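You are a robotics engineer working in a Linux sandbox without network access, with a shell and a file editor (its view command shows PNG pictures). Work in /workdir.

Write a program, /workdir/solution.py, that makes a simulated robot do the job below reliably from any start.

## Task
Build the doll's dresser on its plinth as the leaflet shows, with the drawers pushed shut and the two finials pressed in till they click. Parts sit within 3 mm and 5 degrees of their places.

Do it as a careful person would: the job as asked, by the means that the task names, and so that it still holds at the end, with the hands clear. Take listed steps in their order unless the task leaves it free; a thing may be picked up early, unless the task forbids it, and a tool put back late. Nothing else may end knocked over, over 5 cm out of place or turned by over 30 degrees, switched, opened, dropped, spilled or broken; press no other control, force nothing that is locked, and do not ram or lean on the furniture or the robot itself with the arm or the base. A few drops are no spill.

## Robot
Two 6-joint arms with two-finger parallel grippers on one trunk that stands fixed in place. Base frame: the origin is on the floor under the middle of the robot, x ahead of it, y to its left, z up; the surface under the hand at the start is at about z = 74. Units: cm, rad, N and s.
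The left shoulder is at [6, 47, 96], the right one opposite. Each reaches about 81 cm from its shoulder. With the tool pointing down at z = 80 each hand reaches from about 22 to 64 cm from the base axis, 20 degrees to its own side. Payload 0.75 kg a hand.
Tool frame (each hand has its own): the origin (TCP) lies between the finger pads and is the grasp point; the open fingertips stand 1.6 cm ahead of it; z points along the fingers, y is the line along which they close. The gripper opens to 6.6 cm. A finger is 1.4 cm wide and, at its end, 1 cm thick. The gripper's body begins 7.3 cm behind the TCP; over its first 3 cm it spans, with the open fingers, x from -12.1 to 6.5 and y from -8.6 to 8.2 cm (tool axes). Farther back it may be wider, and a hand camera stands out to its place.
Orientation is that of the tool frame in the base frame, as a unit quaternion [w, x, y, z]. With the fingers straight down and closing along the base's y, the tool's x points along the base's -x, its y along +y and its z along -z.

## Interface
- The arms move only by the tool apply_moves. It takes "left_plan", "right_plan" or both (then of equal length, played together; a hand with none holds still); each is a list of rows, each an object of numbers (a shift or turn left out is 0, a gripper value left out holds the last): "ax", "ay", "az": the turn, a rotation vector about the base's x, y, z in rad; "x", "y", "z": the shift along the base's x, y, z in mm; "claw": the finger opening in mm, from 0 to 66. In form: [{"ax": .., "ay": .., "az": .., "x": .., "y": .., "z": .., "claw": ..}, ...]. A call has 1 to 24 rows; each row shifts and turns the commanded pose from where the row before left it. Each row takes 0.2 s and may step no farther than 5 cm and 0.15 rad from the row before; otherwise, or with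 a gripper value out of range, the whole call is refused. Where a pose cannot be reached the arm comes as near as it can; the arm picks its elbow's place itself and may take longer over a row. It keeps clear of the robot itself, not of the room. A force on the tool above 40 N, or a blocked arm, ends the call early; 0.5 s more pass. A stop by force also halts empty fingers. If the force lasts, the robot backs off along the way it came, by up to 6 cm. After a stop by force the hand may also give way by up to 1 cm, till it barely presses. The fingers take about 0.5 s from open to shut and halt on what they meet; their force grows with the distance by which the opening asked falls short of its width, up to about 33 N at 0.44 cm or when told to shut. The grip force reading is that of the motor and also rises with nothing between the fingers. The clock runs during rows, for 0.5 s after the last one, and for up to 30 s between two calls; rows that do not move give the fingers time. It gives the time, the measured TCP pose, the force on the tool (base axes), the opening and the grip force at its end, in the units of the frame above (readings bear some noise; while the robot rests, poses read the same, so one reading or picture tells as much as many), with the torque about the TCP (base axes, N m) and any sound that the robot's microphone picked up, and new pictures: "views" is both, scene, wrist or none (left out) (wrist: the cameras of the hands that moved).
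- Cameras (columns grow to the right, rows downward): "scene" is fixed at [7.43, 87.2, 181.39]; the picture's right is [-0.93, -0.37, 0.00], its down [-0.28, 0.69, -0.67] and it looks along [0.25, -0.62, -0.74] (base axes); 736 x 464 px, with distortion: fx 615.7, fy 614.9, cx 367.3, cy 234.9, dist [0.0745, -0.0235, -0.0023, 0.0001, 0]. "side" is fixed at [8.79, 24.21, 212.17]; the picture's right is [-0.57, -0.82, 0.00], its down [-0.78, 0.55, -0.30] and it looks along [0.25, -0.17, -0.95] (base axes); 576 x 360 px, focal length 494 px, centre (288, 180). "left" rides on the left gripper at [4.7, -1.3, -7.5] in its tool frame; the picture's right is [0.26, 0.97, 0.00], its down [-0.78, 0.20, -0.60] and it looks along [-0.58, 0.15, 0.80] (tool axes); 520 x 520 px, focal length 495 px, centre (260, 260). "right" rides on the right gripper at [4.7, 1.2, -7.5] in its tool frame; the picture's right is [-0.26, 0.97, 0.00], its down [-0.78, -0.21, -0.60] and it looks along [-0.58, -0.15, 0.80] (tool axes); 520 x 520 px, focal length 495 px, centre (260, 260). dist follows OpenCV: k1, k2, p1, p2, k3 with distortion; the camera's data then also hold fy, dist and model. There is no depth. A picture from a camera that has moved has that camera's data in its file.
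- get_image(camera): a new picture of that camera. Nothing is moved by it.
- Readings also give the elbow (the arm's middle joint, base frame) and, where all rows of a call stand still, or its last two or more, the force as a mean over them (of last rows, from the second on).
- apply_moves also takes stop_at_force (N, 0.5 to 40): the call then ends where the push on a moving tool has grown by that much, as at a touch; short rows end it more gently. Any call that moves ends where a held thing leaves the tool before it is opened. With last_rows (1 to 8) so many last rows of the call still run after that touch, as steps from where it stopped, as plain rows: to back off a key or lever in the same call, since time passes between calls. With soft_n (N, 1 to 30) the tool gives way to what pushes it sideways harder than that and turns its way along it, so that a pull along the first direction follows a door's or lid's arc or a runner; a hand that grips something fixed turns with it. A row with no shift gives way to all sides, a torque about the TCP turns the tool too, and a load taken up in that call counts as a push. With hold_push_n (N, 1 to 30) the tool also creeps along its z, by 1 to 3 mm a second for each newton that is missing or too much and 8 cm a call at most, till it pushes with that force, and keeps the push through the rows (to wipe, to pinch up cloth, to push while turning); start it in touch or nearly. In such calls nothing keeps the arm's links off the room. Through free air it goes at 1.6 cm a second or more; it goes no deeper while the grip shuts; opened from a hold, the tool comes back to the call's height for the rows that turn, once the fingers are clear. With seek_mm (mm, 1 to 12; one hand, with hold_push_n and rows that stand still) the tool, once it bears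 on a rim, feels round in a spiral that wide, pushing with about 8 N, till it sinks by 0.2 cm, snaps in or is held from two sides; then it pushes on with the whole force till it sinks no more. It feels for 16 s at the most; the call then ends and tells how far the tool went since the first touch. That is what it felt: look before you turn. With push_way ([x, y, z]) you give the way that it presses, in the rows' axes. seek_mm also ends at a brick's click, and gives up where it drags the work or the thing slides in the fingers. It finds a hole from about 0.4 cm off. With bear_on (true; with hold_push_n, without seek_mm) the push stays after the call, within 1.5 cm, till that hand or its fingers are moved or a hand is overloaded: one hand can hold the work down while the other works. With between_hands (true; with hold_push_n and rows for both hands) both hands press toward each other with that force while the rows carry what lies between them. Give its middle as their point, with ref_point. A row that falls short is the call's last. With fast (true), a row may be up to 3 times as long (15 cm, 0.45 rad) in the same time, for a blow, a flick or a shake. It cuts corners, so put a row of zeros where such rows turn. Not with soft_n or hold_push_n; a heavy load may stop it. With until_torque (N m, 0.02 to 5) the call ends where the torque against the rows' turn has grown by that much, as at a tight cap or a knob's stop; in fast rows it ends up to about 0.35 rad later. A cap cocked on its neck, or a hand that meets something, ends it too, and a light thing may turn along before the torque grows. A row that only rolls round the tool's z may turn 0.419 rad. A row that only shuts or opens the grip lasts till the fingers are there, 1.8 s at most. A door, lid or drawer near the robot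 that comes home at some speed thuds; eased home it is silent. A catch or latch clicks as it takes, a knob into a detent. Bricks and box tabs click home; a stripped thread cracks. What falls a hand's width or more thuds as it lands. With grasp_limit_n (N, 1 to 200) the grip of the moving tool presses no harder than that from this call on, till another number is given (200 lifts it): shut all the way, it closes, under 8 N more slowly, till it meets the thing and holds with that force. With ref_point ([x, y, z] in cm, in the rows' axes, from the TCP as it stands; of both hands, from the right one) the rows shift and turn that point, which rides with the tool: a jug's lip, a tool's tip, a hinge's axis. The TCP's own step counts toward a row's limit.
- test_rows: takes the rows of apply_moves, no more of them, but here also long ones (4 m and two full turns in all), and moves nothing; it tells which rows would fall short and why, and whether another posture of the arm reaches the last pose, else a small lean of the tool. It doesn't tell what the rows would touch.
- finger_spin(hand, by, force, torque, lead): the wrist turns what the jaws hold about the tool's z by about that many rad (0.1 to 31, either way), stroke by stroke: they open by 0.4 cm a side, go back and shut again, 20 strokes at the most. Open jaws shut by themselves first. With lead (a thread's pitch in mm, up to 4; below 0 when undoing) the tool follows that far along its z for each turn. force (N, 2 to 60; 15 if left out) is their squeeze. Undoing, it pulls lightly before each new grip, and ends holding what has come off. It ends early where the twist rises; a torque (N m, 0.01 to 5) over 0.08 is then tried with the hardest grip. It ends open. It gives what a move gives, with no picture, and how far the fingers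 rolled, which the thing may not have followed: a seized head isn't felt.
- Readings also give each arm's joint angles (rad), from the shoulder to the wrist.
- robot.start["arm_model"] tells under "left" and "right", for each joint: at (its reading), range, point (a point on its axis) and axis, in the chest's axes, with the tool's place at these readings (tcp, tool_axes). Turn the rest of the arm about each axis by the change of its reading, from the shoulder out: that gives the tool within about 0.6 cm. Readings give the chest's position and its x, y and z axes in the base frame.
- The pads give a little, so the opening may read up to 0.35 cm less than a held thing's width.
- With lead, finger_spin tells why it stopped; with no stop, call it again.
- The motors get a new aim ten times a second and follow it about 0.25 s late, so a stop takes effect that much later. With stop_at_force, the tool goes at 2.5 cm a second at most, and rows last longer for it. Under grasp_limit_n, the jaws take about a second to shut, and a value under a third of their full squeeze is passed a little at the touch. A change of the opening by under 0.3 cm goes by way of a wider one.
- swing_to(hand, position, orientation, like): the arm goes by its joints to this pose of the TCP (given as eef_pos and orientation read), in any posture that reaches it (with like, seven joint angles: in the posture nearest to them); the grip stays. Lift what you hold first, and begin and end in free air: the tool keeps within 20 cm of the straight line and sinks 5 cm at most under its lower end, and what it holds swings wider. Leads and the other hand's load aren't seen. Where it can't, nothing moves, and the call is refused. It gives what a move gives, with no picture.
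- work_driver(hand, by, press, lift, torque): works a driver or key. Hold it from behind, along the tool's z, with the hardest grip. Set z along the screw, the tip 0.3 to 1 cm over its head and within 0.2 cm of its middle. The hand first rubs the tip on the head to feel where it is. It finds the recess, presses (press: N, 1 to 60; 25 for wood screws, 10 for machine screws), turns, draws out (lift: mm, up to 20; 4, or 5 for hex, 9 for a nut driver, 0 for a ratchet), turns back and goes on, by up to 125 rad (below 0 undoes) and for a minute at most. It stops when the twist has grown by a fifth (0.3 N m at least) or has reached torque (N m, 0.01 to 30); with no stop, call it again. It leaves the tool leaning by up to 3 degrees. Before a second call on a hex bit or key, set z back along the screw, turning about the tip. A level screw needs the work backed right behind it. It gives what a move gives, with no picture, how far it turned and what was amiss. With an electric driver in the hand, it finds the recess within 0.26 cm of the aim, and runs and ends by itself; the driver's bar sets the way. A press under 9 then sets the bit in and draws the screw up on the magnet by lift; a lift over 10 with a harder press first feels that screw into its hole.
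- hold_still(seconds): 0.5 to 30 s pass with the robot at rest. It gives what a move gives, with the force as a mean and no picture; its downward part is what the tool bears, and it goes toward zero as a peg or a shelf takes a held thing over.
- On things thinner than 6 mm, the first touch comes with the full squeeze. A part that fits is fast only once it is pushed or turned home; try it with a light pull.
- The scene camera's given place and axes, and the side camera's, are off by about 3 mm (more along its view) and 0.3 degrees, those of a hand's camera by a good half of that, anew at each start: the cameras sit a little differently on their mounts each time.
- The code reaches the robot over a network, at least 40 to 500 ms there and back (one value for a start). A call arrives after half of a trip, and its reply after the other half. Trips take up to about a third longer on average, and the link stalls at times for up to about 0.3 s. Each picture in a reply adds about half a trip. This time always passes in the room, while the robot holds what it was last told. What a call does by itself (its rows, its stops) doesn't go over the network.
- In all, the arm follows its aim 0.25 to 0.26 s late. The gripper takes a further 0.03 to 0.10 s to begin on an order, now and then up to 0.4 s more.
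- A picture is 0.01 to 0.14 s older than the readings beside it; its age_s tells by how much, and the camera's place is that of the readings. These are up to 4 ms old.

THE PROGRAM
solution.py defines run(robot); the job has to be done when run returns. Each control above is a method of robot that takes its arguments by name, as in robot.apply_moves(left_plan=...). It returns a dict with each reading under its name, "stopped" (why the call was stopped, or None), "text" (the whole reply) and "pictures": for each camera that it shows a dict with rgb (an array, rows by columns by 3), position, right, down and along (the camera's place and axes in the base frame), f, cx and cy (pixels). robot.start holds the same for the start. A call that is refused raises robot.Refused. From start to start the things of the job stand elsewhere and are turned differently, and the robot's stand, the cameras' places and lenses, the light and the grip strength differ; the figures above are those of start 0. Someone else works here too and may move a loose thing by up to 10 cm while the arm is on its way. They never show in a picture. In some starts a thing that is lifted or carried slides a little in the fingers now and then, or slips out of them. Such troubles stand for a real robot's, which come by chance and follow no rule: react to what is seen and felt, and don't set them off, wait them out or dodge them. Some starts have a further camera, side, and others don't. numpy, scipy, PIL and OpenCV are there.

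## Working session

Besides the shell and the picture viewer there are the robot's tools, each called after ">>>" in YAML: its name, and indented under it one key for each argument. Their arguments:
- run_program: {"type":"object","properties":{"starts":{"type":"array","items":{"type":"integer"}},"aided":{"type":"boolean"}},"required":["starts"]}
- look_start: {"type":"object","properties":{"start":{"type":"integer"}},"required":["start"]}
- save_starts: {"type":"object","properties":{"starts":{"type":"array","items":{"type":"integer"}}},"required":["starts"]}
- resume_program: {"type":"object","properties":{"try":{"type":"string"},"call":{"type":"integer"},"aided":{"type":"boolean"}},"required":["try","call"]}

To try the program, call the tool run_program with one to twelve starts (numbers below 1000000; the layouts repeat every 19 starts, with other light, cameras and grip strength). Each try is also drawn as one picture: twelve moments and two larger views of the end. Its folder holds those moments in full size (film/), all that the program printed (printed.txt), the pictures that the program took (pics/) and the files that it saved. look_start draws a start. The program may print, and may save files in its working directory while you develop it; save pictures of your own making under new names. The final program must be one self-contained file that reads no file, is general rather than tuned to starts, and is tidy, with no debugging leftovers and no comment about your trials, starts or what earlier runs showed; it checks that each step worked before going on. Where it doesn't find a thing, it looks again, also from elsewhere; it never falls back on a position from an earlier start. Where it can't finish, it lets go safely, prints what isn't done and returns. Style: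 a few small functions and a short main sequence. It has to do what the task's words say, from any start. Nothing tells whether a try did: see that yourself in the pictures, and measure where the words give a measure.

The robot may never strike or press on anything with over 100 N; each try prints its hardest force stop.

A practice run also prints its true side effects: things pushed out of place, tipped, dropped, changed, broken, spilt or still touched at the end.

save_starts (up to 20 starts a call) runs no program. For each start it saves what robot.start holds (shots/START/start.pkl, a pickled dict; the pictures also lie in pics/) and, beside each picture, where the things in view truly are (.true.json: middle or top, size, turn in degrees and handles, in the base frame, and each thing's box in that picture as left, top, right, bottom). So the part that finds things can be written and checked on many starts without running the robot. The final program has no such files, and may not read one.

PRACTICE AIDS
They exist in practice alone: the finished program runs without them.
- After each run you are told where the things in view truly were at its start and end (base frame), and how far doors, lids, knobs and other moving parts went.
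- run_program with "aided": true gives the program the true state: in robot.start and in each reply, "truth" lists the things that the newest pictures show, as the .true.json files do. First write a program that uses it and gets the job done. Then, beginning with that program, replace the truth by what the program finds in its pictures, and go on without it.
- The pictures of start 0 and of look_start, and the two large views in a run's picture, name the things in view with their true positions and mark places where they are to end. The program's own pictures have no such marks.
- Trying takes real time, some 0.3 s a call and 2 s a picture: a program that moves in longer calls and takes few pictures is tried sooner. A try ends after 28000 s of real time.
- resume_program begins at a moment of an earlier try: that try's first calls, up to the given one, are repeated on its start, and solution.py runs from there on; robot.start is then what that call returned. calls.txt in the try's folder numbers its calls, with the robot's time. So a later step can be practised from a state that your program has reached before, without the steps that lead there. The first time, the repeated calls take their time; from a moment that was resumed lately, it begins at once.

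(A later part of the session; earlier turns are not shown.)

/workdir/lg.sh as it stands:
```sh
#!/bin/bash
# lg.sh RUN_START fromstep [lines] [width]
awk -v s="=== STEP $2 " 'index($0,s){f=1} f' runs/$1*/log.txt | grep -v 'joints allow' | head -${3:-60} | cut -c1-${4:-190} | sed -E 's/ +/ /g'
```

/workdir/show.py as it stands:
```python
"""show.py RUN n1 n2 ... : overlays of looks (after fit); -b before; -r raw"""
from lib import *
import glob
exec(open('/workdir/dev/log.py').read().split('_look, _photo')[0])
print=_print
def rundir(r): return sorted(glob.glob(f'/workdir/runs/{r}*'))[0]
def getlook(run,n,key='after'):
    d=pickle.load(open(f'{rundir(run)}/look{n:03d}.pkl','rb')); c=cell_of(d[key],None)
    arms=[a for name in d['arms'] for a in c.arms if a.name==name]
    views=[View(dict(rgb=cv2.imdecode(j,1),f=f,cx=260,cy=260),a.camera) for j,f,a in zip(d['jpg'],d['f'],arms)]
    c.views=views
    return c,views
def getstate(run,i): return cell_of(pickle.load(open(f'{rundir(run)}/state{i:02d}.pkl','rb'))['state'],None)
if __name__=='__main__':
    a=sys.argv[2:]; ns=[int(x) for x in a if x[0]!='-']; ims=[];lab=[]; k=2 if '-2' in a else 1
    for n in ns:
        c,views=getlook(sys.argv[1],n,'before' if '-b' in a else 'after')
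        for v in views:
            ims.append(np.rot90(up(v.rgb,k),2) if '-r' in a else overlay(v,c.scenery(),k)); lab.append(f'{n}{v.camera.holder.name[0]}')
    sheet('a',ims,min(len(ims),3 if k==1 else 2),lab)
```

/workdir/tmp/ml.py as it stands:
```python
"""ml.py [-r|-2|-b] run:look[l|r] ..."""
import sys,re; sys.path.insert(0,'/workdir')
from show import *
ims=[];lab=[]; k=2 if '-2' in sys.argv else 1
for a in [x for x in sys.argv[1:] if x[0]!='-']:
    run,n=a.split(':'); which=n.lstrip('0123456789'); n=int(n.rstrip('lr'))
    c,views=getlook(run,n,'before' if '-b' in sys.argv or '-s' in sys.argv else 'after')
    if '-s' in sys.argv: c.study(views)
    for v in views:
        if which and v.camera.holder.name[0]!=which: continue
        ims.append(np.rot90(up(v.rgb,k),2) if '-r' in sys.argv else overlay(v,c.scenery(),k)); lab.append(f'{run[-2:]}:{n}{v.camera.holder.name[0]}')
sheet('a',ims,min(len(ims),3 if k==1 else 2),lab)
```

>>> run_program:
  starts: [57,58,59,60,61,62,63,64,66,72,73,75]
  aided: true

```text
start 57: the program ran to its end; ended at 656 s after 270 calls; force stops 0; side effects: dr back is still touched; picture: runs/022_start57/film.png
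truly, at the start (base frame, cm): cupboard side middle [37.7, 20.0, 81.1], turned -90.0 degrees; cupboard side middle [37.7, 24.7, 81.1], turned -90.0 degrees; cupboard side middle [37.7, 29.4, 81.1], turned -90.0 degrees; drawer shelf middle [50.5, -10.7, 77.6], turned -90.0 degrees; dresser worktop middle [59.2, -10.7, 77.8], turned -90.0 degrees; back panel middle [60.8, 33.0, 85.0], turned -90.0 degrees; red doll drawer middle [44.5, 11.7, 78.0], turned -108.0 degrees; red doll drawer middle [46.3, 29.0, 78.0], turned -63.0 degrees; blue doll drawer middle [45.5, -23.3, 78.0], turned -90.0 degrees; blue doll drawer middle [36.5, -23.3, 78.0], turned -90.0 degrees; rack side middle [37.4, 34.5, 81.6], turned -90.0 degrees; rack side middle [37.4, 39.0, 81.6], turned -90.0 degrees; plate shelf middle [36.5, -10.7, 77.6], turned -90.0 degrees; plate shelf middle [54.9, 29.0, 77.6], turned -90.0 degrees; cornice middle [43.0, -10.7, 77.8], turned -90.0 degrees; finial middle [54.5, -23.3, 78.3], turned -90.0 degrees
truly, at the end (base frame, cm): cupboard side middle [53.7, 1.3, 81.4], turned -90.0 degrees; cupboard side middle [53.7, 7.5, 81.4], turned -90.0 degrees; cupboard side middle [53.7, 13.7, 81.4], turned -90.0 degrees; drawer shelf middle [53.6, 7.5, 81.4], turned -90.0 degrees; dresser worktop middle [54.0, 7.5, 85.4], turned -90.0 degrees; back panel middle [45.5, 4.8, 85.9], turned -82.0 degrees; red doll drawer middle [45.0, 37.5, 78.0], turned -90.0 degrees; red doll drawer middle [46.3, 29.0, 78.0], turned -63.0 degrees; blue doll drawer middle [45.5, -23.3, 78.0], turned -90.0 degrees; blue doll drawer middle [36.5, -23.3, 78.0], turned -90.0 degrees; rack side middle [37.4, 34.5, 81.6], turned -90.0 degrees; rack side middle [37.4, 39.0, 81.6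], turned -90.0 degrees; plate shelf middle [37.6, -10.5, 77.6], turned -111.0 degrees; plate shelf middle [54.9, 29.0, 77.6], turned -90.0 degrees; cornice middle [43.1, -10.7, 77.8], turned -91.0 degrees; finial middle [54.5, -23.3, 78.3], turned -90.0 degrees
[270 655s] real 1314 cpu 96 step 5 | Trying again: the back panel has shifted in the fingers. | Trying again: the fingers closed to 0.01 cm on the back panel. | Trying again: the fingers closed to 0.01 cm on the back panel. | Trying again: the fingers closed to 0.0 cm on the back panel. | Not done: back panel, red drawer, red drawer, blue drawer, blue drawer, rack side, rack side, plate shelf, plate shelf, cornice, finial, finial.

start 58: the program ran to its end; ended at 1608 s after 664 calls; force stops 0; side effects: none; picture: runs/022_start58/film.png
truly, at the start (base frame, cm): cupboard side middle [32.7, 20.0, 81.1], turned -90.0 degrees; cupboard side middle [32.7, 24.7, 81.1], turned -90.0 degrees; cupboard side middle [32.7, 29.4, 81.1], turned -90.0 degrees; drawer shelf middle [45.5, -10.7, 77.6], turned -90.0 degrees; dresser worktop middle [54.2, -10.7, 77.8], turned -90.0 degrees; back panel middle [55.8, 33.0, 85.0], turned -90.0 degrees; red doll drawer middle [38.9, 13.7, 78.0], turned 41.0 degrees; red doll drawer middle [43.4, 28.6, 78.0], turned 104.0 degrees; blue doll drawer middle [38.4, 2.2, 78.0], turned 56.0 degrees; blue doll drawer middle [31.5, -23.3, 78.0], turned -90.0 degrees; rack side middle [32.4, 34.5, 81.6], turned -90.0 degrees; rack side middle [32.4, 39.0, 81.6], turned -90.0 degrees; plate shelf middle [31.5, -10.7, 77.6], turned -90.0 degrees; plate shelf middle [49.9, 29.0, 77.6], turned -90.0 degrees; cornice middle [38.0, -10.7, 77.8], turned -90.0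 degrees; finial middle [49.5, -23.3, 78.3], turned -90.0 degrees
truly, at the end (base frame, cm): cupboard side middle [48.7, 1.3, 81.4], turned -90.0 degrees; cupboard side middle [48.7, 7.5, 81.4], turned -90.0 degrees; cupboard side middle [48.7, 13.7, 81.4], turned -90.0 degrees; drawer shelf middle [48.7, 7.5, 81.4], turned -90.0 degrees; dresser worktop middle [49.1, 7.5, 85.4], turned -90.0 degrees; back panel middle [51.3, 7.5, 85.4], turned -90.0 degrees; red doll drawer middle [48.1, 4.4, 79.4], turned -90.0 degrees; red doll drawer middle [48.1, 10.6, 79.4], turned -90.0 degrees; blue doll drawer middle [48.0, 4.4, 83.2], turned -89.0 degrees; blue doll drawer middle [48.1, 10.6, 83.2], turned -90.0 degrees; rack side middle [49.8, 1.3, 89.9], turned -90.0 degrees; rack side middle [49.8, 13.6, 89.9], turned -90.0 degrees; plate shelf middle [49.7, 7.4, 88.6], turned -91.0 degrees; plate shelf middle [49.8, 7.4, 91.4], turned -90.0 degrees; cornice middle [49.9, 7.4, 94.4], turned -90.0 degrees; finial middle [49.9, 11.4, 95.7], turned -51.0 degrees
[664 1608s] real 2789 cpu 231 step 16 | The dresser is built.

start 59: the program ran to its end; ended at 1386 s after 626 calls; force stops 0; side effects: none; picture: runs/022_start59/film.png
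truly, at the start (base frame, cm): cupboard side middle [32.7, 15.0, 81.1], turned -90.0 degrees; cupboard side middle [32.7, 19.7, 81.1], turned -90.0 degrees; cupboard side middle [32.7, 24.4, 81.1], turned -90.0 degrees; drawer shelf middle [45.5, -15.7, 77.6], turned -90.0 degrees; dresser worktop middle [54.2, -15.7, 77.8], turned -90.0 degrees; back panel middle [55.8, 28.0, 85.0], turned -90.0 degrees; red doll drawer middle [37.1, 7.7, 78.0], turned 8.0 degrees; red doll drawer middle [39.8, 31.4, 78.0], turned 120.0 degrees; blue doll drawer middle [43.9, -27.6, 78.0], turned -105.0 degrees; blue doll drawer middle [30.6, -27.6, 78.0], turned 75.0 degrees; rack side middle [32.4, 29.5, 81.6], turned -90.0 degrees; rack side middle [32.4, 34.0, 81.6], turned -90.0 degrees; plate shelf middle [31.5, -15.7, 77.6], turned -90.0 degrees; plate shelf middle [49.9, 24.0, 77.6], turned -90.0 degrees; cornice middle [38.0, -15.7, 77.8], turned -90.0 degrees; finial middle [49.5, -28.3, 78.3], turned -90.0 degrees
truly, at the end (base frame, cm): cupboard side middle [48.7, -3.7, 81.4], turned -90.0 degrees; cupboard side middle [48.7, 2.5, 81.4], turned -90.0 degrees; cupboard side middle [48.7, 8.7, 81.4], turned -90.0 degrees; drawer shelf middle [48.7, 2.5, 81.4], turned -90.0 degrees; dresser worktop middle [49.1, 2.5, 85.4], turned -90.0 degrees; back panel middle [51.3, 2.5, 85.4], turned -90.0 degrees; red doll drawer middle [48.0, 5.6, 79.4], turned -90.0 degrees; red doll drawer middle [48.1, -0.6, 79.4], turned -90.0 degrees; blue doll drawer middle [48.1, 5.6, 83.2], turned -90.0 degrees; blue doll drawer middle [48.1, -0.6, 83.2], turned -90.0 degrees; rack side middle [49.8, -3.7, 89.9], turned -90.0 degrees; rack side middle [49.8, 8.7, 89.9], turned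 -90.0 degrees; plate shelf middle [49.8, 2.5, 88.6], turned -90.0 degrees; plate shelf middle [49.6, 2.5, 91.4], turned -90.0 degrees; cornice middle [49.9, 2.5, 94.4], turned -90.0 degrees; finial middle [49.9, 6.5, 95.7], turned -109.0 degrees
[626 1386s] real 2473 cpu 204 step 16 | The dresser is built.

start 60: the program ran to its end; ended at 1990 s after 725 calls; force stops 0; side effects: none; picture: runs/022_start60/film.png
truly, at the start (base frame, cm): cupboard side middle [37.7, 25.0, 81.1], turned -90.0 degrees; cupboard side middle [37.7, 29.7, 81.1], turned -90.0 degrees; cupboard side middle [37.7, 34.4, 81.1], turned -90.0 degrees; drawer shelf middle [50.5, -5.7, 77.6], turned -90.0 degrees; dresser worktop middle [59.2, -5.7, 77.8], turned -90.0 degrees; back panel middle [60.8, 38.0, 85.0], turned -90.0 degrees; red doll drawer middle [38.2, 8.0, 78.0], turned -173.0 degrees; red doll drawer middle [47.5, 41.3, 78.0], turned -117.0 degrees; blue doll drawer middle [45.5, -18.3, 78.0], turned -90.0 degrees; blue doll drawer middle [36.5, -18.3, 78.0], turned -90.0 degrees; rack side middle [37.4, 39.5, 81.6], turned -90.0 degrees; rack side middle [37.4, 44.0, 81.6], turned -90.0 degrees; plate shelf middle [36.5, -5.7, 77.6], turned -90.0 degrees; plate shelf middle [54.9, 34.0, 77.6], turned -90.0 degrees; cornice middle [43.0, -5.7, 77.8], turned -90.0 degrees; finial middle [54.5, -18.3, 78.3], turned -90.0 degrees
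truly, at the end (base frame, cm): cupboard side middle [53.7, 6.3, 81.4], turned -90.0 degrees; cupboard side middle [53.7, 12.5, 81.4], turned -90.0 degrees; cupboard side middle [53.7, 18.7, 81.4], turned -90.0 degrees; drawer shelf middle [53.7, 12.5, 81.4], turned -90.0 degrees; dresser worktop middle [54.0, 12.5, 85.4], turned -90.0 degrees; back panel middle [56.2, 12.4, 85.4], turned -90.0 degrees; red doll drawer middle [53.1, 9.4, 79.4], turned -90.0 degrees; red doll drawer middle [53.1, 15.5, 79.4], turned -90.0 degrees; blue doll drawer middle [53.1, 9.3, 83.2], turned -90.0 degrees; blue doll drawer middle [53.1, 15.6, 83.2], turned -90.0 degrees; rack side middle [54.7, 6.3, 89.9], turned -90.0 degrees; rack side middle [54.8, 18.7, 89.9], turned -90.0 degrees; plate shelf middle [54.7, 12.5, 88.6], turned -90.0 degrees; plate shelf middle [54.8, 12.4, 91.4], turned -90.0 degrees; cornice middle [54.9, 12.5, 94.4], turned -90.0 degrees; finial middle [54.9, 16.5, 95.7], turned -104.0 degrees
[725 1990s] real 3484 cpu 376 step 16 | Trying again: the blue drawer has slipped out of the fingers. | The dresser is built.

start 61: the program ran to its end; ended at 1545 s after 679 calls; force stops 0; side effects: none; picture: runs/022_start61/film.png
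truly, at the start (base frame, cm): cupboard side middle [32.7, 30.0, 81.1], turned -90.0 degrees; cupboard side middle [32.7, 34.7, 81.1], turned -90.0 degrees; cupboard side middle [32.7, 39.4, 81.1], turned -90.0 degrees; drawer shelf middle [45.5, -0.7, 77.6], turned -90.0 degrees; dresser worktop middle [54.2, -0.7, 77.8], turned -90.0 degrees; back panel middle [55.8, 43.0, 85.0], turned -90.0 degrees; red doll drawer middle [32.1, 20.6, 78.0], turned 40.0 degrees; red doll drawer middle [39.6, 35.6, 78.0], turned 0.0 degrees; blue doll drawer middle [40.5, -13.3, 78.0], turned -90.0 degrees; blue doll drawer middle [31.5, -13.3, 78.0], turned -90.0 degrees; rack side middle [32.4, 44.5, 81.6], turned -90.0 degrees; rack side middle [32.4, 49.0, 81.6], turned -90.0 degrees; plate shelf middle [31.5, -0.7, 77.6], turned -90.0 degrees; plate shelf middle [49.9, 39.0, 77.6], turned -90.0 degrees; cornice middle [38.0, -0.7, 77.8], turned -90.0 degrees; finial middle [49.5, -13.3, 78.3], turned -90.0 degrees
truly, at the end (base frame, cm): cupboard side middle [48.7, 11.3, 81.4], turned -90.0 degrees; cupboard side middle [48.7, 17.5, 81.4], turned -90.0 degrees; cupboard side middle [48.7, 23.7, 81.4], turned -90.0 degrees; drawer shelf middle [48.7, 17.5, 81.4], turned -90.0 degrees; dresser worktop middle [49.1, 17.5, 85.4], turned -90.0 degrees; back panel middle [51.3, 17.4, 85.4], turned -90.0 degrees; red doll drawer middle [48.1, 20.6, 79.4], turned -90.0 degrees; red doll drawer middle [48.1, 14.3, 79.4], turned -90.0 degrees; blue doll drawer middle [48.1, 20.6, 83.2], turned -90.0 degrees; blue doll drawer middle [48.1, 14.4, 83.2], turned -90.0 degrees; rack side middle [49.8, 11.2, 89.9], turned -90.0 degrees; rack side middle [49.8, 23.6, 89.9], turned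 -90.0 degrees; plate shelf middle [49.8, 17.5, 88.6], turned -90.0 degrees; plate shelf middle [49.8, 17.4, 91.4], turned -90.0 degrees; cornice middle [49.9, 17.4, 94.4], turned -90.0 degrees; finial middle [49.9, 21.4, 95.7], turned -49.0 degrees
[679 1545s] real 2648 cpu 254 step 16 | Trying again: the blue drawer is not where it was. | The dresser is built.

start 62: the program ran to its end; ended at 1498 s after 617 calls; force stops 0; side effects: none; picture: runs/022_start62/film.png
truly, at the start (base frame, cm): cupboard side middle [32.7, 15.0, 81.1], turned -90.0 degrees; cupboard side middle [32.7, 19.7, 81.1], turned -90.0 degrees; cupboard side middle [32.7, 24.4, 81.1], turned -90.0 degrees; drawer shelf middle [45.5, -15.7, 77.6], turned -90.0 degrees; dresser worktop middle [54.2, -15.7, 77.8], turned -90.0 degrees; back panel middle [55.8, 28.0, 85.0], turned -90.0 degrees; red doll drawer middle [43.2, 30.8, 78.0], turned -70.0 degrees; red doll drawer middle [40.3, 6.3, 78.0], turned -103.0 degrees; blue doll drawer middle [39.4, -2.2, 78.0], turned 120.0 degrees; blue doll drawer middle [30.7, -4.4, 78.0], turned -3.0 degrees; rack side middle [32.4, 29.5, 81.6], turned -90.0 degrees; rack side middle [32.4, 34.0, 81.6], turned -90.0 degrees; plate shelf middle [31.5, -15.7, 77.6], turned -90.0 degrees; plate shelf middle [49.9, 24.0, 77.6], turned -90.0 degrees; cornice middle [38.0, -15.7, 77.8], turned -90.0 degrees; finial middle [49.5, -28.3, 78.3], turned -90.0 degrees
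truly, at the end (base frame, cm): cupboard side middle [48.7, 2.5, 81.4], turned -90.0 degrees; cupboard side middle [48.7, 8.7, 81.4], turned -90.0 degrees; cupboard side middle [48.7, -3.7, 81.4], turned -90.0 degrees; drawer shelf middle [48.7, 2.5, 81.4], turned -90.0 degrees; dresser worktop middle [49.1, 2.5, 85.4], turned -90.0 degrees; back panel middle [51.3, 2.5, 85.4], turned -90.0 degrees; red doll drawer middle [48.1, 5.6, 79.4], turned -90.0 degrees; red doll drawer middle [48.1, -0.6, 79.4], turned -90.0 degrees; blue doll drawer middle [48.1, -0.6, 83.2], turned -91.0 degrees; blue doll drawer middle [48.1, 5.6, 83.2], turned -90.0 degrees; rack side middle [49.8, -3.7, 89.9], turned -90.0 degrees; rack side middle [49.8, 8.7, 89.9], turned -90.0 degrees; plate shelf middle [49.8, 2.5, 88.6], turned -90.0 degrees; plate shelf middle [49.6, 2.5, 91.4], turned -90.0 degrees; cornice middle [49.9, 2.5, 94.4], turned -90.0 degrees; finial middle [49.9, 6.5, 95.7], turned -112.0 degrees
[617 1498s] real 2588 cpu 233 step 16 | The dresser is built.

start 63: the program ran to its end; ended at 2380 s after 848 calls; force stops 0; side effects: none; picture: runs/022_start63/film.png
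truly, at the start (base frame, cm): cupboard side middle [42.7, 30.0, 81.1], turned -90.0 degrees; cupboard side middle [42.7, 34.7, 81.1], turned -90.0 degrees; cupboard side middle [42.7, 39.4, 81.1], turned -90.0 degrees; drawer shelf middle [55.5, -0.7, 77.6], turned -90.0 degrees; dresser worktop middle [64.2, -0.7, 77.8], turned -90.0 degrees; back panel middle [65.8, 43.0, 85.0], turned -90.0 degrees; red doll drawer middle [47.7, 14.1, 78.0], turned -105.0 degrees; red doll drawer middle [49.7, 45.7, 78.0], turned -112.0 degrees; blue doll drawer middle [50.5, -13.3, 78.0], turned -90.0 degrees; blue doll drawer middle [41.5, -13.3, 78.0], turned -90.0 degrees; rack side middle [42.4, 44.5, 81.6], turned -90.0 degrees; rack side middle [42.4, 49.0, 81.6], turned -90.0 degrees; plate shelf middle [41.5, -0.7, 77.6], turned -90.0 degrees; plate shelf middle [59.9, 39.0, 77.6], turned -90.0 degrees; cornice middle [48.0, -0.7, 77.8], turned -90.0 degrees; finial middle [59.5, -13.3, 78.3], turned -90.0 degrees
truly, at the end (base frame, cm): cupboard side middle [58.7, 11.3, 81.4], turned -90.0 degrees; cupboard side middle [58.7, 17.5, 81.4], turned -90.0 degrees; cupboard side middle [58.7, 23.7, 81.4], turned -90.0 degrees; drawer shelf middle [58.7, 17.5, 81.4], turned -90.0 degrees; dresser worktop middle [59.1, 17.5, 85.4], turned -90.0 degrees; back panel middle [61.3, 17.5, 85.4], turned -90.0 degrees; red doll drawer middle [58.1, 14.4, 79.4], turned -90.0 degrees; red doll drawer middle [58.1, 20.6, 79.4], turned -90.0 degrees; blue doll drawer middle [58.1, 14.4, 83.2], turned -90.0 degrees; blue doll drawer middle [58.1, 20.6, 83.2], turned -90.0 degrees; rack side middle [59.7, 11.3, 89.9], turned -90.0 degrees; rack side middle [59.8, 23.7, 89.9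], turned -90.0 degrees; plate shelf middle [59.7, 17.5, 88.6], turned -90.0 degrees; plate shelf middle [59.7, 17.5, 91.4], turned -90.0 degrees; cornice middle [59.9, 17.5, 94.4], turned -90.0 degrees; dresser plinth middle [59.0, 17.5, 77.2], turned -90.0 degrees
[848 2379s] real 4297 cpu 300 step 14 | ers. | Traceback (most recent call last):
  File "solution.py", line 2196, in run
    globals().get('dev_run', _run)(Spy(robot))
    ~~~~~~~~~~~~~~~~~~~~~~~~~~~~~~^^^^^^^^^^^^
  File "solution.py", line 1994, in run
    build(cell)
    ~~~~~^^^^^^
  File "solution.py", line 1978, in build
    advance(cell)
    ~~~~~~~^^^^^^
  File "solution.py", line 2209, in advance
    if DEV['t'] > 2300: raise SystemError('time cap')
                        ^^^^^^^^^^^^^^^^^^^^^^^^^^^^^
SystemError: time cap

start 64: the program ran to its end; ended at 1827 s after 834 calls; force stops 0; side effects: none; picture: runs/022_start64/film.png
truly, at the start (base frame, cm): cupboard side middle [37.7, 15.0, 81.1], turned -90.0 degrees; cupboard side middle [37.7, 19.7, 81.1], turned -90.0 degrees; cupboard side middle [37.7, 24.4, 81.1], turned -90.0 degrees; drawer shelf middle [50.5, -15.7, 77.6], turned -90.0 degrees; dresser worktop middle [59.2, -15.7, 77.8], turned -90.0 degrees; back panel middle [60.8, 28.0, 85.0], turned -90.0 degrees; red doll drawer middle [48.6, 18.9, 78.0], turned 0.0 degrees; red doll drawer middle [48.9, 32.5, 78.0], turned 174.0 degrees; blue doll drawer middle [45.5, -28.3, 78.0], turned -90.0 degrees; blue doll drawer middle [45.6, 4.0, 78.0], turned -92.0 degrees; rack side middle [37.4, 29.5, 81.6], turned -90.0 degrees; rack side middle [37.4, 34.0, 81.6], turned -90.0 degrees; plate shelf middle [36.5, -15.7, 77.6], turned -90.0 degrees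; plate shelf middle [54.9, 24.0, 77.6], turned -90.0 degrees; cornice middle [43.0, -15.7, 77.8], turned -90.0 degrees; finial middle [54.5, -28.3, 78.3], turned -90.0 degrees
truly, at the end (base frame, cm): cupboard side middle [53.7, -3.7, 81.4], turned -90.0 degrees; cupboard side middle [53.7, 2.5, 81.4], turned -90.0 degrees; cupboard side middle [53.7, 8.7, 81.4], turned -90.0 degrees; drawer shelf middle [53.7, 2.5, 81.4], turned -90.0 degrees; dresser worktop middle [54.1, 2.5, 85.4], turned -90.0 degrees; back panel middle [56.3, 2.5, 85.4], turned -90.0 degrees; red doll drawer middle [52.9, 5.6, 79.4], turned -90.0 degrees; red doll drawer middle [52.9, -0.6, 79.4], turned -90.0 degrees; blue doll drawer middle [53.1, -0.6, 83.2], turned -90.0 degrees; blue doll drawer middle [53.1, 5.6, 83.2], turned -90.0 degrees; rack side middle [54.8, 8.7, 89.9], turned -90.0 degrees; rack side middle [54.8, -3.7, 89.9], turned -90.0 degrees; plate shelf middle [54.8, 2.5, 88.6], turned -90.0 degrees; plate shelf middle [54.8, 2.5, 91.4], turned -90.0 degrees; cornice middle [54.9, 2.4, 94.4], turned -90.0 degrees; finial middle [54.9, 6.4, 95.7], turned -110.0 degrees
[834 1827s] real 3247 cpu 285 step 13 | Trying again: the plate shelf does not go home. | Trying again: the plate shelf does not go home. | The dresser is built.

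start 66: the program ran to its end; ended at 1340 s after 585 calls; force stops 0; side effects: none; picture: runs/022_start66/film.png
truly, at the start (base frame, cm): cupboard side middle [32.7, 15.0, 81.1], turned -90.0 degrees; cupboard side middle [32.7, 19.7, 81.1], turned -90.0 degrees; cupboard side middle [32.7, 24.4, 81.1], turned -90.0 degrees; drawer shelf middle [45.5, -15.7, 77.6], turned -90.0 degrees; dresser worktop middle [54.2, -15.7, 77.8], turned -90.0 degrees; back panel middle [55.8, 28.0, 85.0], turned -90.0 degrees; red doll drawer middle [33.1, 5.6, 78.0], turned -103.0 degrees; red doll drawer middle [39.7, 32.2, 78.0], turned 175.0 degrees; blue doll drawer middle [43.8, -27.4, 78.0], turned -94.0 degrees; blue doll drawer middle [31.5, -28.3, 78.0], turned -90.0 degrees; rack side middle [32.4, 29.5, 81.6], turned -90.0 degrees; rack side middle [32.4, 34.0, 81.6], turned -90.0 degrees; plate shelf middle [31.5, -15.7, 77.6], turned -90.0 degrees; plate shelf middle [49.9, 24.0, 77.6], turned -90.0 degrees; cornice middle [38.0, -15.7, 77.8], turned -90.0 degrees; finial middle [49.5, -28.3, 78.3], turned -90.0 degrees
truly, at the end (base frame, cm): cupboard side middle [48.7, -3.7, 81.4], turned -90.0 degrees; cupboard side middle [48.7, 2.5, 81.4], turned -90.0 degrees; cupboard side middle [48.7, 8.8, 81.4], turned -90.0 degrees; drawer shelf middle [48.7, 2.5, 81.4], turned -90.0 degrees; dresser worktop middle [49.1, 2.5, 85.4], turned -90.0 degrees; back panel middle [51.3, 2.6, 85.4], turned -90.0 degrees; red doll drawer middle [48.1, 5.7, 79.4], turned -90.0 degrees; red doll drawer middle [48.1, -0.6, 79.4], turned -90.0 degrees; blue doll drawer middle [48.1, -0.6, 83.2], turned -90.0 degrees; blue doll drawer middle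 [48.1, 5.7, 83.2], turned -90.0 degrees; rack side middle [49.8, -3.7, 89.9], turned -90.0 degrees; rack side middle [49.8, 8.7, 89.9], turned -90.0 degrees; plate shelf middle [49.8, 2.5, 88.6], turned -90.0 degrees; plate shelf middle [49.8, 2.6, 91.4], turned -90.0 degrees; cornice middle [50.0, 2.5, 94.4], turned -90.0 degrees; finial middle [49.9, 6.5, 95.7], turned -89.0 degrees
[585 1340s] real 2407 cpu 205 step 16 | The dresser is built.

start 72: the program ran to its end; ended at 2219 s after 773 calls; force stops 0; side effects: none; picture: runs/022_start72/film.png
truly, at the start (base frame, cm): cupboard side middle [37.7, 25.0, 81.1], turned -90.0 degrees; cupboard side middle [37.7, 29.7, 81.1], turned -90.0 degrees; cupboard side middle [37.7, 34.4, 81.1], turned -90.0 degrees; drawer shelf middle [50.5, -5.7, 77.6], turned -90.0 degrees; dresser worktop middle [59.2, -5.7, 77.8], turned -90.0 degrees; back panel middle [60.8, 38.0, 85.0], turned -90.0 degrees; red doll drawer middle [41.4, 8.6, 78.0], turned -114.0 degrees; red doll drawer middle [42.8, 43.6, 78.0], turned 90.0 degrees; blue doll drawer middle [45.5, -18.3, 78.0], turned -90.0 degrees; blue doll drawer middle [37.5, -18.1, 78.0], turned 25.0 degrees; rack side middle [37.4, 39.5, 81.6], turned -90.0 degrees; rack side middle [37.4, 44.0, 81.6], turned -90.0 degrees; plate shelf middle [36.5, -5.7, 77.6], turned -90.0 degrees; plate shelf middle [54.9, 34.0, 77.6], turned -90.0 degrees; cornice middle [43.0, -5.7, 77.8], turned -90.0 degrees; finial middle [54.5, -18.3, 78.3], turned -90.0 degrees
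truly, at the end (base frame, cm): cupboard side middle [53.7, 6.3, 81.4], turned -90.0 degrees; cupboard side middle [53.7, 12.5, 81.4], turned -90.0 degrees; cupboard side middle [53.7, 18.7, 81.4], turned -90.0 degrees; drawer shelf middle [53.7, 12.5, 81.4], turned -90.0 degrees; dresser worktop middle [54.1, 12.5, 85.4], turned -90.0 degrees; back panel middle [56.3, 12.5, 85.4], turned -90.0 degrees; red doll drawer middle [53.0, 15.5, 79.4], turned -90.0 degrees; red doll drawer middle [53.0, 9.3, 79.4], turned -90.0 degrees; blue doll drawer middle [53.1, 9.3, 83.2], turned -90.0 degrees; blue doll drawer middle [53.1, 15.5, 83.2], turned -90.0 degrees; rack side middle [54.8, 6.3, 89.9], turned -90.0 degrees; rack side middle [54.8, 18.7, 89.9], turned -90.0 degrees; plate shelf middle [54.8, 12.5, 88.6], turned -90.0 degrees; plate shelf middle [54.8, 12.5, 91.4], turned -90.0 degrees; cornice middle [54.9, 12.5, 94.4], turned -90.0 degrees; finial middle [54.9, 16.5, 95.7], turned -87.0 degrees
[773 2219s] real 4054 cpu 358 step 16 | Trying again: the blue drawer is not where it was. | Trying again: the left arm stopped: stopped in row 11 (left hand): the held thing left the tool; the commanded pose is now the measured one. | The dresser is built.

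start 73: the program ran to its end; ended at 309 s after 130 calls; force stops 0; side effects: none; picture: runs/022_start73/film.png
truly, at the start (base frame, cm): cupboard side middle [37.7, 15.0, 81.1], turned -90.0 degrees; cupboard side middle [37.7, 19.7, 81.1], turned -90.0 degrees; cupboard side middle [37.7, 24.4, 81.1], turned -90.0 degrees; drawer shelf middle [50.5, -15.7, 77.6], turned -90.0 degrees; dresser worktop middle [59.2, -15.7, 77.8], turned -90.0 degrees; back panel middle [60.8, 28.0, 85.0], turned -90.0 degrees; red doll drawer middle [38.8, 8.9, 78.0], turned -175.0 degrees; red doll drawer middle [44.2, 32.7, 78.0], turned -87.0 degrees; blue doll drawer middle [45.1, -28.0, 78.0], turned 113.0 degrees; blue doll drawer middle [36.5, -28.3, 78.0], turned -90.0 degrees; rack side middle [37.4, 29.5, 81.6], turned -90.0 degrees; rack side middle [37.4, 34.0, 81.6], turned -90.0 degrees; plate shelf middle [36.5, -15.7, 77.6], turned -90.0 degrees; plate shelf middle [54.9, 24.0, 77.6], turned -90.0 degrees; cornice middle [43.0, -15.7, 77.8], turned -90.0 degrees; finial middle [54.5, -28.3, 78.3], turned -90.0 degrees
truly, at the end (base frame, cm): cupboard side middle [53.7, -3.7, 81.4], turned -90.0 degrees; cupboard side middle [53.7, 2.5, 81.4], turned -90.0 degrees; cupboard side middle [53.7, 8.7, 81.4], turned -90.0 degrees; drawer shelf middle [42.8, -14.6, 78.6], turned -79.0 degrees; dresser worktop middle [59.2, -15.7, 77.8], turned -90.0 degrees; back panel middle [60.8, 28.0, 85.0], turned -90.0 degrees; red doll drawer middle [38.8, 8.9, 78.0], turned -174.0 degrees; red doll drawer middle [44.2, 32.7, 78.0], turned -87.0 degrees; blue doll drawer middle [45.1, -28.0, 78.0], turned 113.0 degrees; blue doll drawer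 middle [36.5, -28.3, 78.0], turned -90.0 degrees; rack side middle [37.4, 29.5, 81.6], turned -90.0 degrees; rack side middle [37.4, 34.0, 81.6], turned -90.0 degrees; plate shelf middle [36.5, -15.7, 77.6], turned -90.0 degrees; plate shelf middle [54.9, 24.0, 77.6], turned -90.0 degrees; cornice middle [43.0, -15.7, 77.8], turned -90.0 degrees; finial middle [54.5, -28.3, 78.3], turned -90.0 degrees
[130 309s] real 495 cpu 65 step 3 |  Trying again: the right arm stopped: stopped in row 12 (right hand): the held thing left the tool; the commanded pose is now the measured one. | Trying again: the drawer shelf is not where it was. | Trying again: the right arm does not get its fingers round the drawer shelf. | Trying again: the drawer shelf is not where it was. | Not done: drawer shelf, worktop, back panel, red drawer, red drawer, blue drawer, blue drawer, rack side, rack side, plate shelf, plate shelf, cornice, finial, finial.

start 75: the program ran to its end; ended at 1911 s after 728 calls; force stops 0; side effects: none; picture: runs/022_start75/film.png
truly, at the start (base frame, cm): cupboard side middle [42.7, 20.0, 81.1], turned -90.0 degrees; cupboard side middle [42.7, 24.7, 81.1], turned -90.0 degrees; cupboard side middle [42.7, 29.4, 81.1], turned -90.0 degrees; drawer shelf middle [55.5, -10.7, 77.6], turned -90.0 degrees; dresser worktop middle [64.2, -10.7, 77.8], turned -90.0 degrees; back panel middle [65.8, 33.0, 85.0], turned -90.0 degrees; red doll drawer middle [42.9, 5.7, 78.0], turned -113.0 degrees; red doll drawer middle [50.5, 32.4, 78.0], turned 6.0 degrees; blue doll drawer middle [49.2, -23.6, 78.0], turned 167.0 degrees; blue doll drawer middle [40.5, -24.0, 78.0], turned -171.0 degrees; rack side middle [42.4, 34.5, 81.6],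 turned -90.0 degrees; rack side middle [42.4, 39.0, 81.6], turned -90.0 degrees; plate shelf middle [41.5, -10.7, 77.6], turned -90.0 degrees; plate shelf middle [59.9, 29.0, 77.6], turned -90.0 degrees; cornice middle [48.0, -10.7, 77.8], turned -90.0 degrees; finial middle [59.5, -23.3, 78.3], turned -90.0 degrees
truly, at the end (base frame, cm): cupboard side middle [58.7, 1.3, 81.4], turned -90.0 degrees; cupboard side middle [58.7, 7.5, 81.4], turned -90.0 degrees; cupboard side middle [58.7, 13.7, 81.4], turned -90.0 degrees; drawer shelf middle [58.7, 7.5, 81.4], turned -90.0 degrees; dresser worktop middle [59.1, 7.5, 85.4], turned -90.0 degrees; back panel middle [61.3, 7.5, 85.4], turned -90.0 degrees; red doll drawer middle [58.1, 10.5, 79.4], turned -90.0 degrees; red doll drawer middle [58.1, 4.4, 79.4], turned -90.0 degrees; blue doll drawer middle [58.1, 4.4, 83.2], turned -90.0 degrees; blue doll drawer middle [58.1, 10.6, 83.2], turned -90.0 degrees; rack side middle [59.8, 1.3, 89.9], turned -90.0 degrees; rack side middle [59.8, 13.7, 89.9], turned -90.0 degrees; plate shelf middle [59.7, 7.4, 88.6], turned -90.0 degrees; plate shelf middle [59.8, 7.4, 91.4], turned -90.0 degrees; cornice middle [59.9, 7.5, 94.4], turned -90.0 degrees; finial middle [59.8, 11.5, 95.7], turned -81.0 degrees
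[728 1910s] real 3458 cpu 395 step 16 | The dresser is built.
```

```bash
cd /workdir; cat tmp/tally.py | head -30; python3 tmp/tally.py 022 | cut -c1-250; ./lg.sh 022_start57 5 100 200
```

```text
"""per start and step: gate pushes / presses / mishaps"""
import sys,glob,re
for d in sorted(glob.glob(f'/workdir/runs/{sys.argv[1]}_*'),key=lambda d:int(d.split('start')[1])):
    L=open(d+'/log.txt').read().splitlines(); out=[]; cur=None; phase=''
    for l in L:
        m=re.search(r'=== STEP (\d+)',l)
        if m: cur=dict(i=int(m.group(1)),g=0,p=0,m=0,h=0,l=0); out.append(cur)
        if cur is None: continue
        m=re.match(r'\[\d+ \d+s\] (\w+)',l)
        if m: phase=m.group(1)
        if phase in ('fit_in','pass_gate') and ' looking' not in l and re.search(r' togo ',l): cur['g']+=1
        if re.search(r's\] press ',l): cur['p']+=1
        if 'Trying again' in l: cur['m']+=1
        if re.search(r's\] hand_over',l): cur['h']+=1
        if re.search(r's\] lay_down',l): cur['l']+=1
    print(d.split('start')[1],' '.join(f"{o['i']}:{o['g']}"+'p'*o['p']+'h'*o['h']+'l'*o['l']+'!'*o['m'] for o in out), L[-1].split(']')[0]+']')
57 0:2 1:2 2:3 3:5pll 4:2h 5:1hhh!!!! [270 655s]
58 0:3 1:2 2:3 3:3ph 4:2 5:11 6:2pl 7:2p 8:2p 9:2pl 10:3 11:3 12:3ph 13:5ph 14:2 15:2 16:2 [664 1608s]
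59 0:7 1:2 2:2 3:3pl 4:2 5:5 6:2p 7:2p 8:2p 9:2p 10:4 11:2 12:4ph 13:3ph 14:2p 15:2 16:3 [626 1386s]
60 0:2 1:2 2:2 3:9ph 4:2h 5:4 6:2p 7:2pl 8:2pl! 9:2pl 10:5 11:2 12:3ph 13:4ph 14:2 15:4l 16:2 [725 1990s]
61 0:2 1:12 2:2 3:3p 4:2 5:5 6:2p 7:2p 8:2pl! 9:2pl 10:3 11:2 12:3ph 13:3ph 14:3 15:8 16:2 [679 1545s]
62 0:3 1:2 2:2 3:3pl 4:2 5:4 6:2pl 7:2p 8:2p 9:2p 10:2 11:2 12:3ph 13:3ph 14:2p 15:2p 16:2 [617 1498s]
63 0:3 1:2 2:2 3:4phhh! 4:2h 5:7hh!!! 6:3pl! 7:2pl 8:2ppl 9:2pl 10:3hh 11:2 12:3ph 13:3phh 14:13 [848 2379s]
64 0:2 1:2 2:3 3:3pll 4:2 5:5 6:2p 7:2pl 8:2p 9:2p 10:3h 11:2 12:6ph 13:3ph 14:2 15:2 16:2 13:0pppppppppppppp!! [834 1827s]
66 0:2 1:2 2:2 3:5p 4:2 5:4 6:2p 7:2p 8:2p 9:2pp 10:2 11:2 12:3ph 13:3ph 14:2p 15:2 16:4 [585 1340s]
72 0:2 1:2 2:2 3:7phh 4:2h 5:4 6:2pl 7:2p 8:2pl 9:3pl! 10:5 11:5 12:6ph 13:3ph! 14:2 15:2l 16:2 [773 2219s]
73 0:4! 1:2 2:2 3:0h!!!! [130 309s]
75 0:2 1:3 2:2 3:5ph 4:2h 5:5 6:2p 7:2p 8:2pl 9:2pl 10:2 11:2 12:3ph 13:3ph 14:2h 15:2l 16:8 [728 1910s]
[196 470s] === STEP 5 back panel
[196 470s] take back panel at [ 6.8 25.5 8.5] left w0.5 at [0. 3.8 3. ] z[ 0. -0.87 -0.5 ] cam[ 0. -0.5 0.9]
[199 481s] look35 l -0.4 +0.0 -1.7|+0.4 -0.0 -0.2 all 243/306
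[199 481s] back panel 64/88 at [ 6.74 25.48 8.5 ] [ 0. -0.4 0. ] changed -0.6 -0.2 -0.0|+0.0 -0.4 +0.0 true-est +0.6 +0.2 +0.0 yaw 0 tilt 0
[200 484s] l move -0.2 -19.0 -9.2 miss +0.7 +0.3 +0.2|-0.2 +0.1 +0.1 F [-2.3, 0.0, 1.7] open 1.5/0.0 
[201 487s] l move -0.6 -13.3 -7.7 miss -0.1 +0.6 -1.8|-0.2 +0.2 +0.5 F [6.1, 1.1, 0.6] open 1.5/0.1 
[203 492s] l move +0.0 +0.0 +35.0 miss +1.3 +0.1 -0.2|+0.1 -0.1 -0.1 F [17.2, 1.3, -4.5] open 0.46/22.1 
[203 492s] fit_in back panel to [2.23 0. 8.9 ]
[208 502s] look36 l +0.1 +1.4 +2.2|-0.2 +0.4 +0.2 r +0.1 -0.6 -1.8|-0.2 +0.1 -0.2 all 546/1270 MISSED drawer shelf 24/78 MISSED back panel 66/308 MISSED cupboard side 8/32
[208 502s] back panel 66/308 togo 10.36 off +1.2 +3.2 +103.8|+0.4 +1.3 +0.4 changed -0.9 +0.2 -0.5|-0.6 -0.6 -0.8 true-est +0.5 +36.8 -40.8 yaw 0 tilt 30
[208 502s] mate worktop [0. 0. 8.9] 228/595 off +0.5 +0.4 +0.4|+0.5 +0.6 +1.5 true-est -7.5 -0.4 +1.6 yaw 0 tilt 5
[208 502s] REFOUND back panel 66/308 -> 229/290 by -23.2 -0.6 -11.7|+0.7 -29.9 +1.6 true-est +0.2 +15.2 -26.5 yaw 0 tilt 30
[208 502s] MISHAP in fit_in the back panel has shifted in the fingers
[208 502s] PRINT Trying again: the back panel has shifted in the fingers.
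[208 502s] recover 
[209 516s] l move +0.0 -0.0 +22.0 miss -0.5 -0.2 -2.0|+0.3 -0.0 -0.2 F [1.2, -0.7, -6.5] open 0.43/21.9 
[211 516s] look37 l +0.1 -0.0 +0.3|+0.0 -0.1 -0.0 r -0.0 -0.1 -0.2|+0.0 -0.2 +0.0 all 684/1181 MISSED drawer shelf 30/90 MISSED cupboard side 10/33
[211 516s] back panel 215/277 at [ 2.34 2.48 19.86] [30.8 -0.2 0.3] changed +0.0 +0.1 +0.0|+0.1 -0.0 -0.2 true-est +0.6 +15.2 -26.6 yaw 0 tilt 31
[211 516s] mate worktop [0. 0. 8.9] 231/546 off +1.5 +0.7 +0.5|+0.4 +1.2 +1.2 true-est -9.5 -0.7 +1.5 yaw 0 tilt 6
[211 516s] inspect 
[211 516s] view_dresser 
[213 521s] look38 r +1.0 +0.3 +0.8|-0.1 +0.6 -0.0 all 632/752
[213 521s] back panel 93/107 at [ 2.39 2.47 20.07] [30.7 -0.4 0.5] changed -0.0 -0.0 +0.3|+0.1 +0.0 +0.0 true-est +1.1 +15.3 -25.7 yaw 0 tilt 31
[213 521s] mate drawer shelf [-0.35 0. 4.92] 84/122 off -1.4 +1.1 -0.7|+0.1 -2.5 +0.2 true-est -2.1 -1.1 +1.5 yaw 0 tilt 5
[213 521s] mate worktop [0. 0. 8.9] 239/270 off -0.6 +1.6 +0.0|-0.1 -5.5 +0.2 true-est -6.4 -1.6 +2.0 yaw 0 tilt 5
[213 521s] mate cupboard side [-0.35 0. 4.9 ] 21/32 off -0.1 +1.6 +0.1|-2.4 -0.3 -0.0 true-est -3.4 -1.6 +1.9 yaw 0 tilt 5
[213 521s] mate cupboard side [-0.35 6.2 4.9 ] 22/32 off -0.4 +2.2 -0.0|-1.8 -0.6 +0.0 true-est -3.1 -2.2 +2.0 yaw 0 tilt 5
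[213 521s] hand_over 
[218 539s] look39 l -0.4 +0.2 +0.2|-0.2 +0.3 -0.1 all 115/147
[218 539s] back panel 28/42 at [-17.05 -11.81 12.83] [ 3.1 21.9 -3.8] changed +0.0 +0.5 -0.2|-0.3 -1.9 -0.5 true-est -12.5 +6.1 -32.3 yaw -5 tilt 23
[218 539s] take back panel at [-17.05 -11.81 12.83] right w0.5 at [ 0. -3.8 6.8] z[ 0. 0.99 -0.1 ] cam[0. 0.1 1. ]
[222 548s] look40 l +0.3 -2.2 -2.3|-0.2 -0.0 -0.0 r -0.5 -0.4 +1.9|+0.4 +0.1 +0.1 all 320/375
[222 548s] back panel 99/133 at [-17.18 -12.12 12.57] [ 4.3 21.8 -3.8] changed -1.8 -0.1 +1.1|+0.5 -1.4 -0.0 true-est -12.2 +9.2 -28.7 yaw -6 tilt 22
[223 552s] r move -0.3 +15.8 -7.2 miss +0.2 +0.4 -1.1|-0.3 +0.2 -0.3 F [-7.1, -4.6, 3.9] open 1.49/0.0 
[224 554s] r move +0.1 +14.4 +1.3 miss -0.1 -0.2 -0.1|+0.2 +0.1 -0.3 F [-6.9, -4.6, 2.6] open 1.49/0.0 
[225 556s] MISHAP in take the fingers closed to 0.01 cm on the back panel
[225 556s] MISHAP in hand_over the fingers closed to 0.01 cm on the back panel
[225 556s] PRINT Trying again: the fingers closed to 0.01 cm on the back panel.
[225 556s] recover 
[227 559s] r move -0.5 -12.0 +0.4 miss +0.7 -0.5 +0.6|+0.4 +0.1 +0.1 F [7.6, 4.6, -5.7] open 0.99/0.0 
[228 561s] r move -1.0 -23.0 +0.6 miss +0.8 +0.5 +1.1|+0.2 -0.4 +0.1 F [7.6, 3.8, -5.8] open 0.99/0.1 
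[232 571s] look41 l +0.1 +0.4 -0.4|+0.0 +0.0 +0.1 r -0.5 +0.5 -0.7|-0.0 +0.3 +0.6 all 222/253
[232 571s] back panel 31/45 at [-17.29 -12.12 12.9 ] [ 4.2 21.7 -4.3] changed +0.0 +0.3 -0.3|-0.4 -0.3 +0.0 true-est -11.1 +8.2 -29.0 yaw -5 tilt 22
[232 571s] hand_over 
[234 576s] look42 l +0.1 +0.9 +0.7|-0.0 +0.0 +0.0 all 95/122
[234 576s] back panel 26/42 at [-11.65 -2.98 13.57] [ 8.9 -9.4 -0.3] changed +0.0 +0.1 -0.1|-0.1 -0.1 -0.1 true-est +5.5 +8.8 -30.7 yaw 0 tilt 14
[234 576s] take back panel at [-11.65 -2.98 13.57] right w0.5 at [ 0. -3.8 6.8] z[0. 1. 0.] cam[0. 0. 1.]
[238 586s] look43 l +0.4 +0.5 +0.6|+0.0 -0.0 -0.1 r +0.5 -0.3 +0.1|-0.1 +0.1 +0.1 all 368/450
[238 586s] back panel 106/159 at [-11.61 -2.81 13.7 ] [ 9.9 -9.6 -0.3] changed -0.2 +0.0 -0.1|+0.0 -0.9 +0.0 true-est +5.1 +9.1 -32.0 yaw 0 tilt 14
[239 590s] r move +1.4 +20.7 +3.3 miss +0.9 -0.3 +0.1|-0.3 -0.0 -0.3 F [-7.6, -6.1, 3.4] open 1.48/0.0 
[240 592s] r move -1.2 +15.6 +3.0 miss +0.1 +0.4 -0.5|-0.0 -0.2 +0.1 F [-7.3, -6.6, 3.6] open 1.48/0.0 
[241 594s] MISHAP in take the fingers closed to 0.01 cm on the back panel
[241 594s] MISHAP in hand_over the fingers closed to 0.01 cm on the back panel
[241 594s] PRINT Trying again: the fingers closed to 0.01 cm on the back panel.
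[241 594s] recover 
[243 597s] r move +0.1 -11.8 -2.0 miss +0.7 +0.3 -0.1|+0.4 +0.1 +0.1 F [8.2, 7.8, -6.9] open 1.0/0.2 
[244 599s] r move +0.3 -22.6 -4.1 miss +0.3 +0.2 +0.1|-0.0 -0.1 +0.0 F [7.7, 7.2, -5.9] open 1.0/0.0 
[248 608s] look44 l +0.1 +0.3 -0.1|+0.0 -0.0 +0.0 r -1.0 +0.2 +0.1|+0.1 +0.1 +0.2 all 200/232
[248 608s] back panel 28/49 at [-11.58 -2.7 13.89] [ 9.9 -9.8 -0.2] changed +0.0 +0.0 -0.0|-0.0 -0.1 -0.0 true-est +5.8 +8.0 -30.9 yaw 1 tilt 14
[248 608s] hand_over 
[250 615s] look45 l -0.5 +0.5 +0.3|+0.1 -0.0 -0.1 all 148/202 MISSED plate shelf 2/34
[250 615s] back panel 37/53 at [-9.1 -3.48 12.62] [16.1 -8.8 6.3] changed +0.2 +0.5 -1.0|-0.2 -1.3 -1.1 true-est +3.0 +9.8 -31.2 yaw 7 tilt 17
[250 615s] take back panel at [-9.1 -3.48 12.62] right w0.5 at [ 0. -3.8 6.8] z[ 0. 0.98 -0.21] cam[0. 0.2 1. ]
[254 624s] look46 l +0.4 +0.0 +0.0|-0.0 +0.0 -0.0 r -0.2 -0.2 -0.4|-0.2 +0.0 -0.0 all 463/589 MISSED plate shelf 4/33
[254 624s] back panel 108/160 at [-9.1 -3.72 12.3 ] [16.6 -8.9 6.3] changed -2.5 +0.4 +0.9|+0.0 -0.3 +0.0 true-est +4.0 +10.2 -29.0 yaw 8 tilt 18
[255 628s] r move -2.6 +16.9 -2.2 miss -0.6 +0.8 +0.4|+0.1 -0.3 +0.1 F [-9.4, -6.9, 3.6] open 1.5/0.1 
[256 630s] r move -0.7 +14.0 +0.4 miss +0.5 -0.8 +0.1|-0.0 -0.3 -0.1 F [-10.0, -6.1, 3.5] open 1.5/0.1 
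[257 632s] MISHAP in take the fingers closed to 0.0 cm on the back panel
[257 632s] MISHAP in hand_over the fingers closed to 0.0 cm on the back panel
[257 632s] PRINT Trying again: the fingers closed to 0.0 cm on the back panel.
[257 632s] stand_clear 
[257 632s] recover 
[259 636s] r move +1.2 -11.9 -0.9 miss +0.8 +0.3 +0.3|-0.2 +0.0 +0.2 F [9.8, 6.3, -6.0] open 1.0/0.0 
[260 638s] r move +2.4 -22.8 -1.6 miss +0.0 -0.3 -0.2|+0.1 +0.1 +0.0 F [10.0, 6.2, -6.4] open 1.0/0.1 
[264 645s] look47 l -0.3 +0.0 +0.3|-0.0 +0.0 -0.0 r -1.4 +0.1 +0.5|+0.1 +0.1 +0.1 all 252/301 MISSED plate shelf 6/32
[264 645s] back panel 25/44 at [-9.02 -3.78 12.26] [15.2 -9.7 6.3] changed -0.1 -0.5 +0.4|+0.2 +1.6 +0.5 true-est +4.2 +10.8 -28.6 yaw 8 tilt 18
[264 645s] REFOUND back panel 25/44 -> 29/41 by -0.0 -0.3 -0.0|+0.0 +0.6 +0.3 true-est +3.9 +10.8 -28.7 yaw 8 tilt 18
[264 645s] put_aside 
[264 645s] MISHAP in put_aside there is no room to lay the back panel down
[264 645s] recover 
[267 652s] look48 l -0.1 +0.1 +0.1|+0.0 -0.0 -0.0 r -0.1 -0.0 -0.2|+0.0 -0.1 -0.0 all 244/290
[267 652s] back panel 31/47 at [-8.98 -3.76 12.27] [ 14.4 -10.1 6.2] changed +0.0 -0.1 -0.1|+0.0 +0.2 +0.0 true-est +3.8 +10.6 -28.7 yaw 8 tilt 18
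[267 652s] put_aside 
[267 652s] MISHAP in put_aside there is no room to lay the back panel down
[267 652s] recover 
[270 655s] look49 l -0.0 +0.0 +0.0|+0.0 -0.0 +0.0 r +0.1 -0.0 -0.1|+0.0 -0.1 -0.0 all 242/291 MISSED plate shelf 6/32
[270 655s] back panel 31/46 at [-8.98 -3.74 12.28] [ 14.4 -10.2 6.2] changed +0.0 -0.0 -0.1|-0.0 +0.1 +0.1 true-est +4.8 +10.4 -28.8 yaw 8 tilt 18
[270 655s] put_aside 
[270 655s] MISHAP in put_aside there is no room to lay the back panel down
[270 655s] PRINT Not done: back panel, red drawer, red drawer, blue drawer, blue drawer, rack side, rack side, plate shelf, plate shelf, cornice, finial, finial.
[270 655s] real 1314 cpu 96
```

```bash
cd /workdir; python3 tmp/ml.py 022_start57:35 022_start57:36 022_start57:38 022_start57:40; sed -n 203,208p runs/022_start57/calls.txt
```

```text
203 491.9 s apply_moves
204 495.7 s apply_moves
205 499.3 s apply_moves
206 502.4 s apply_moves
207 502.7 s get_image
208 503.0 s get_image
```

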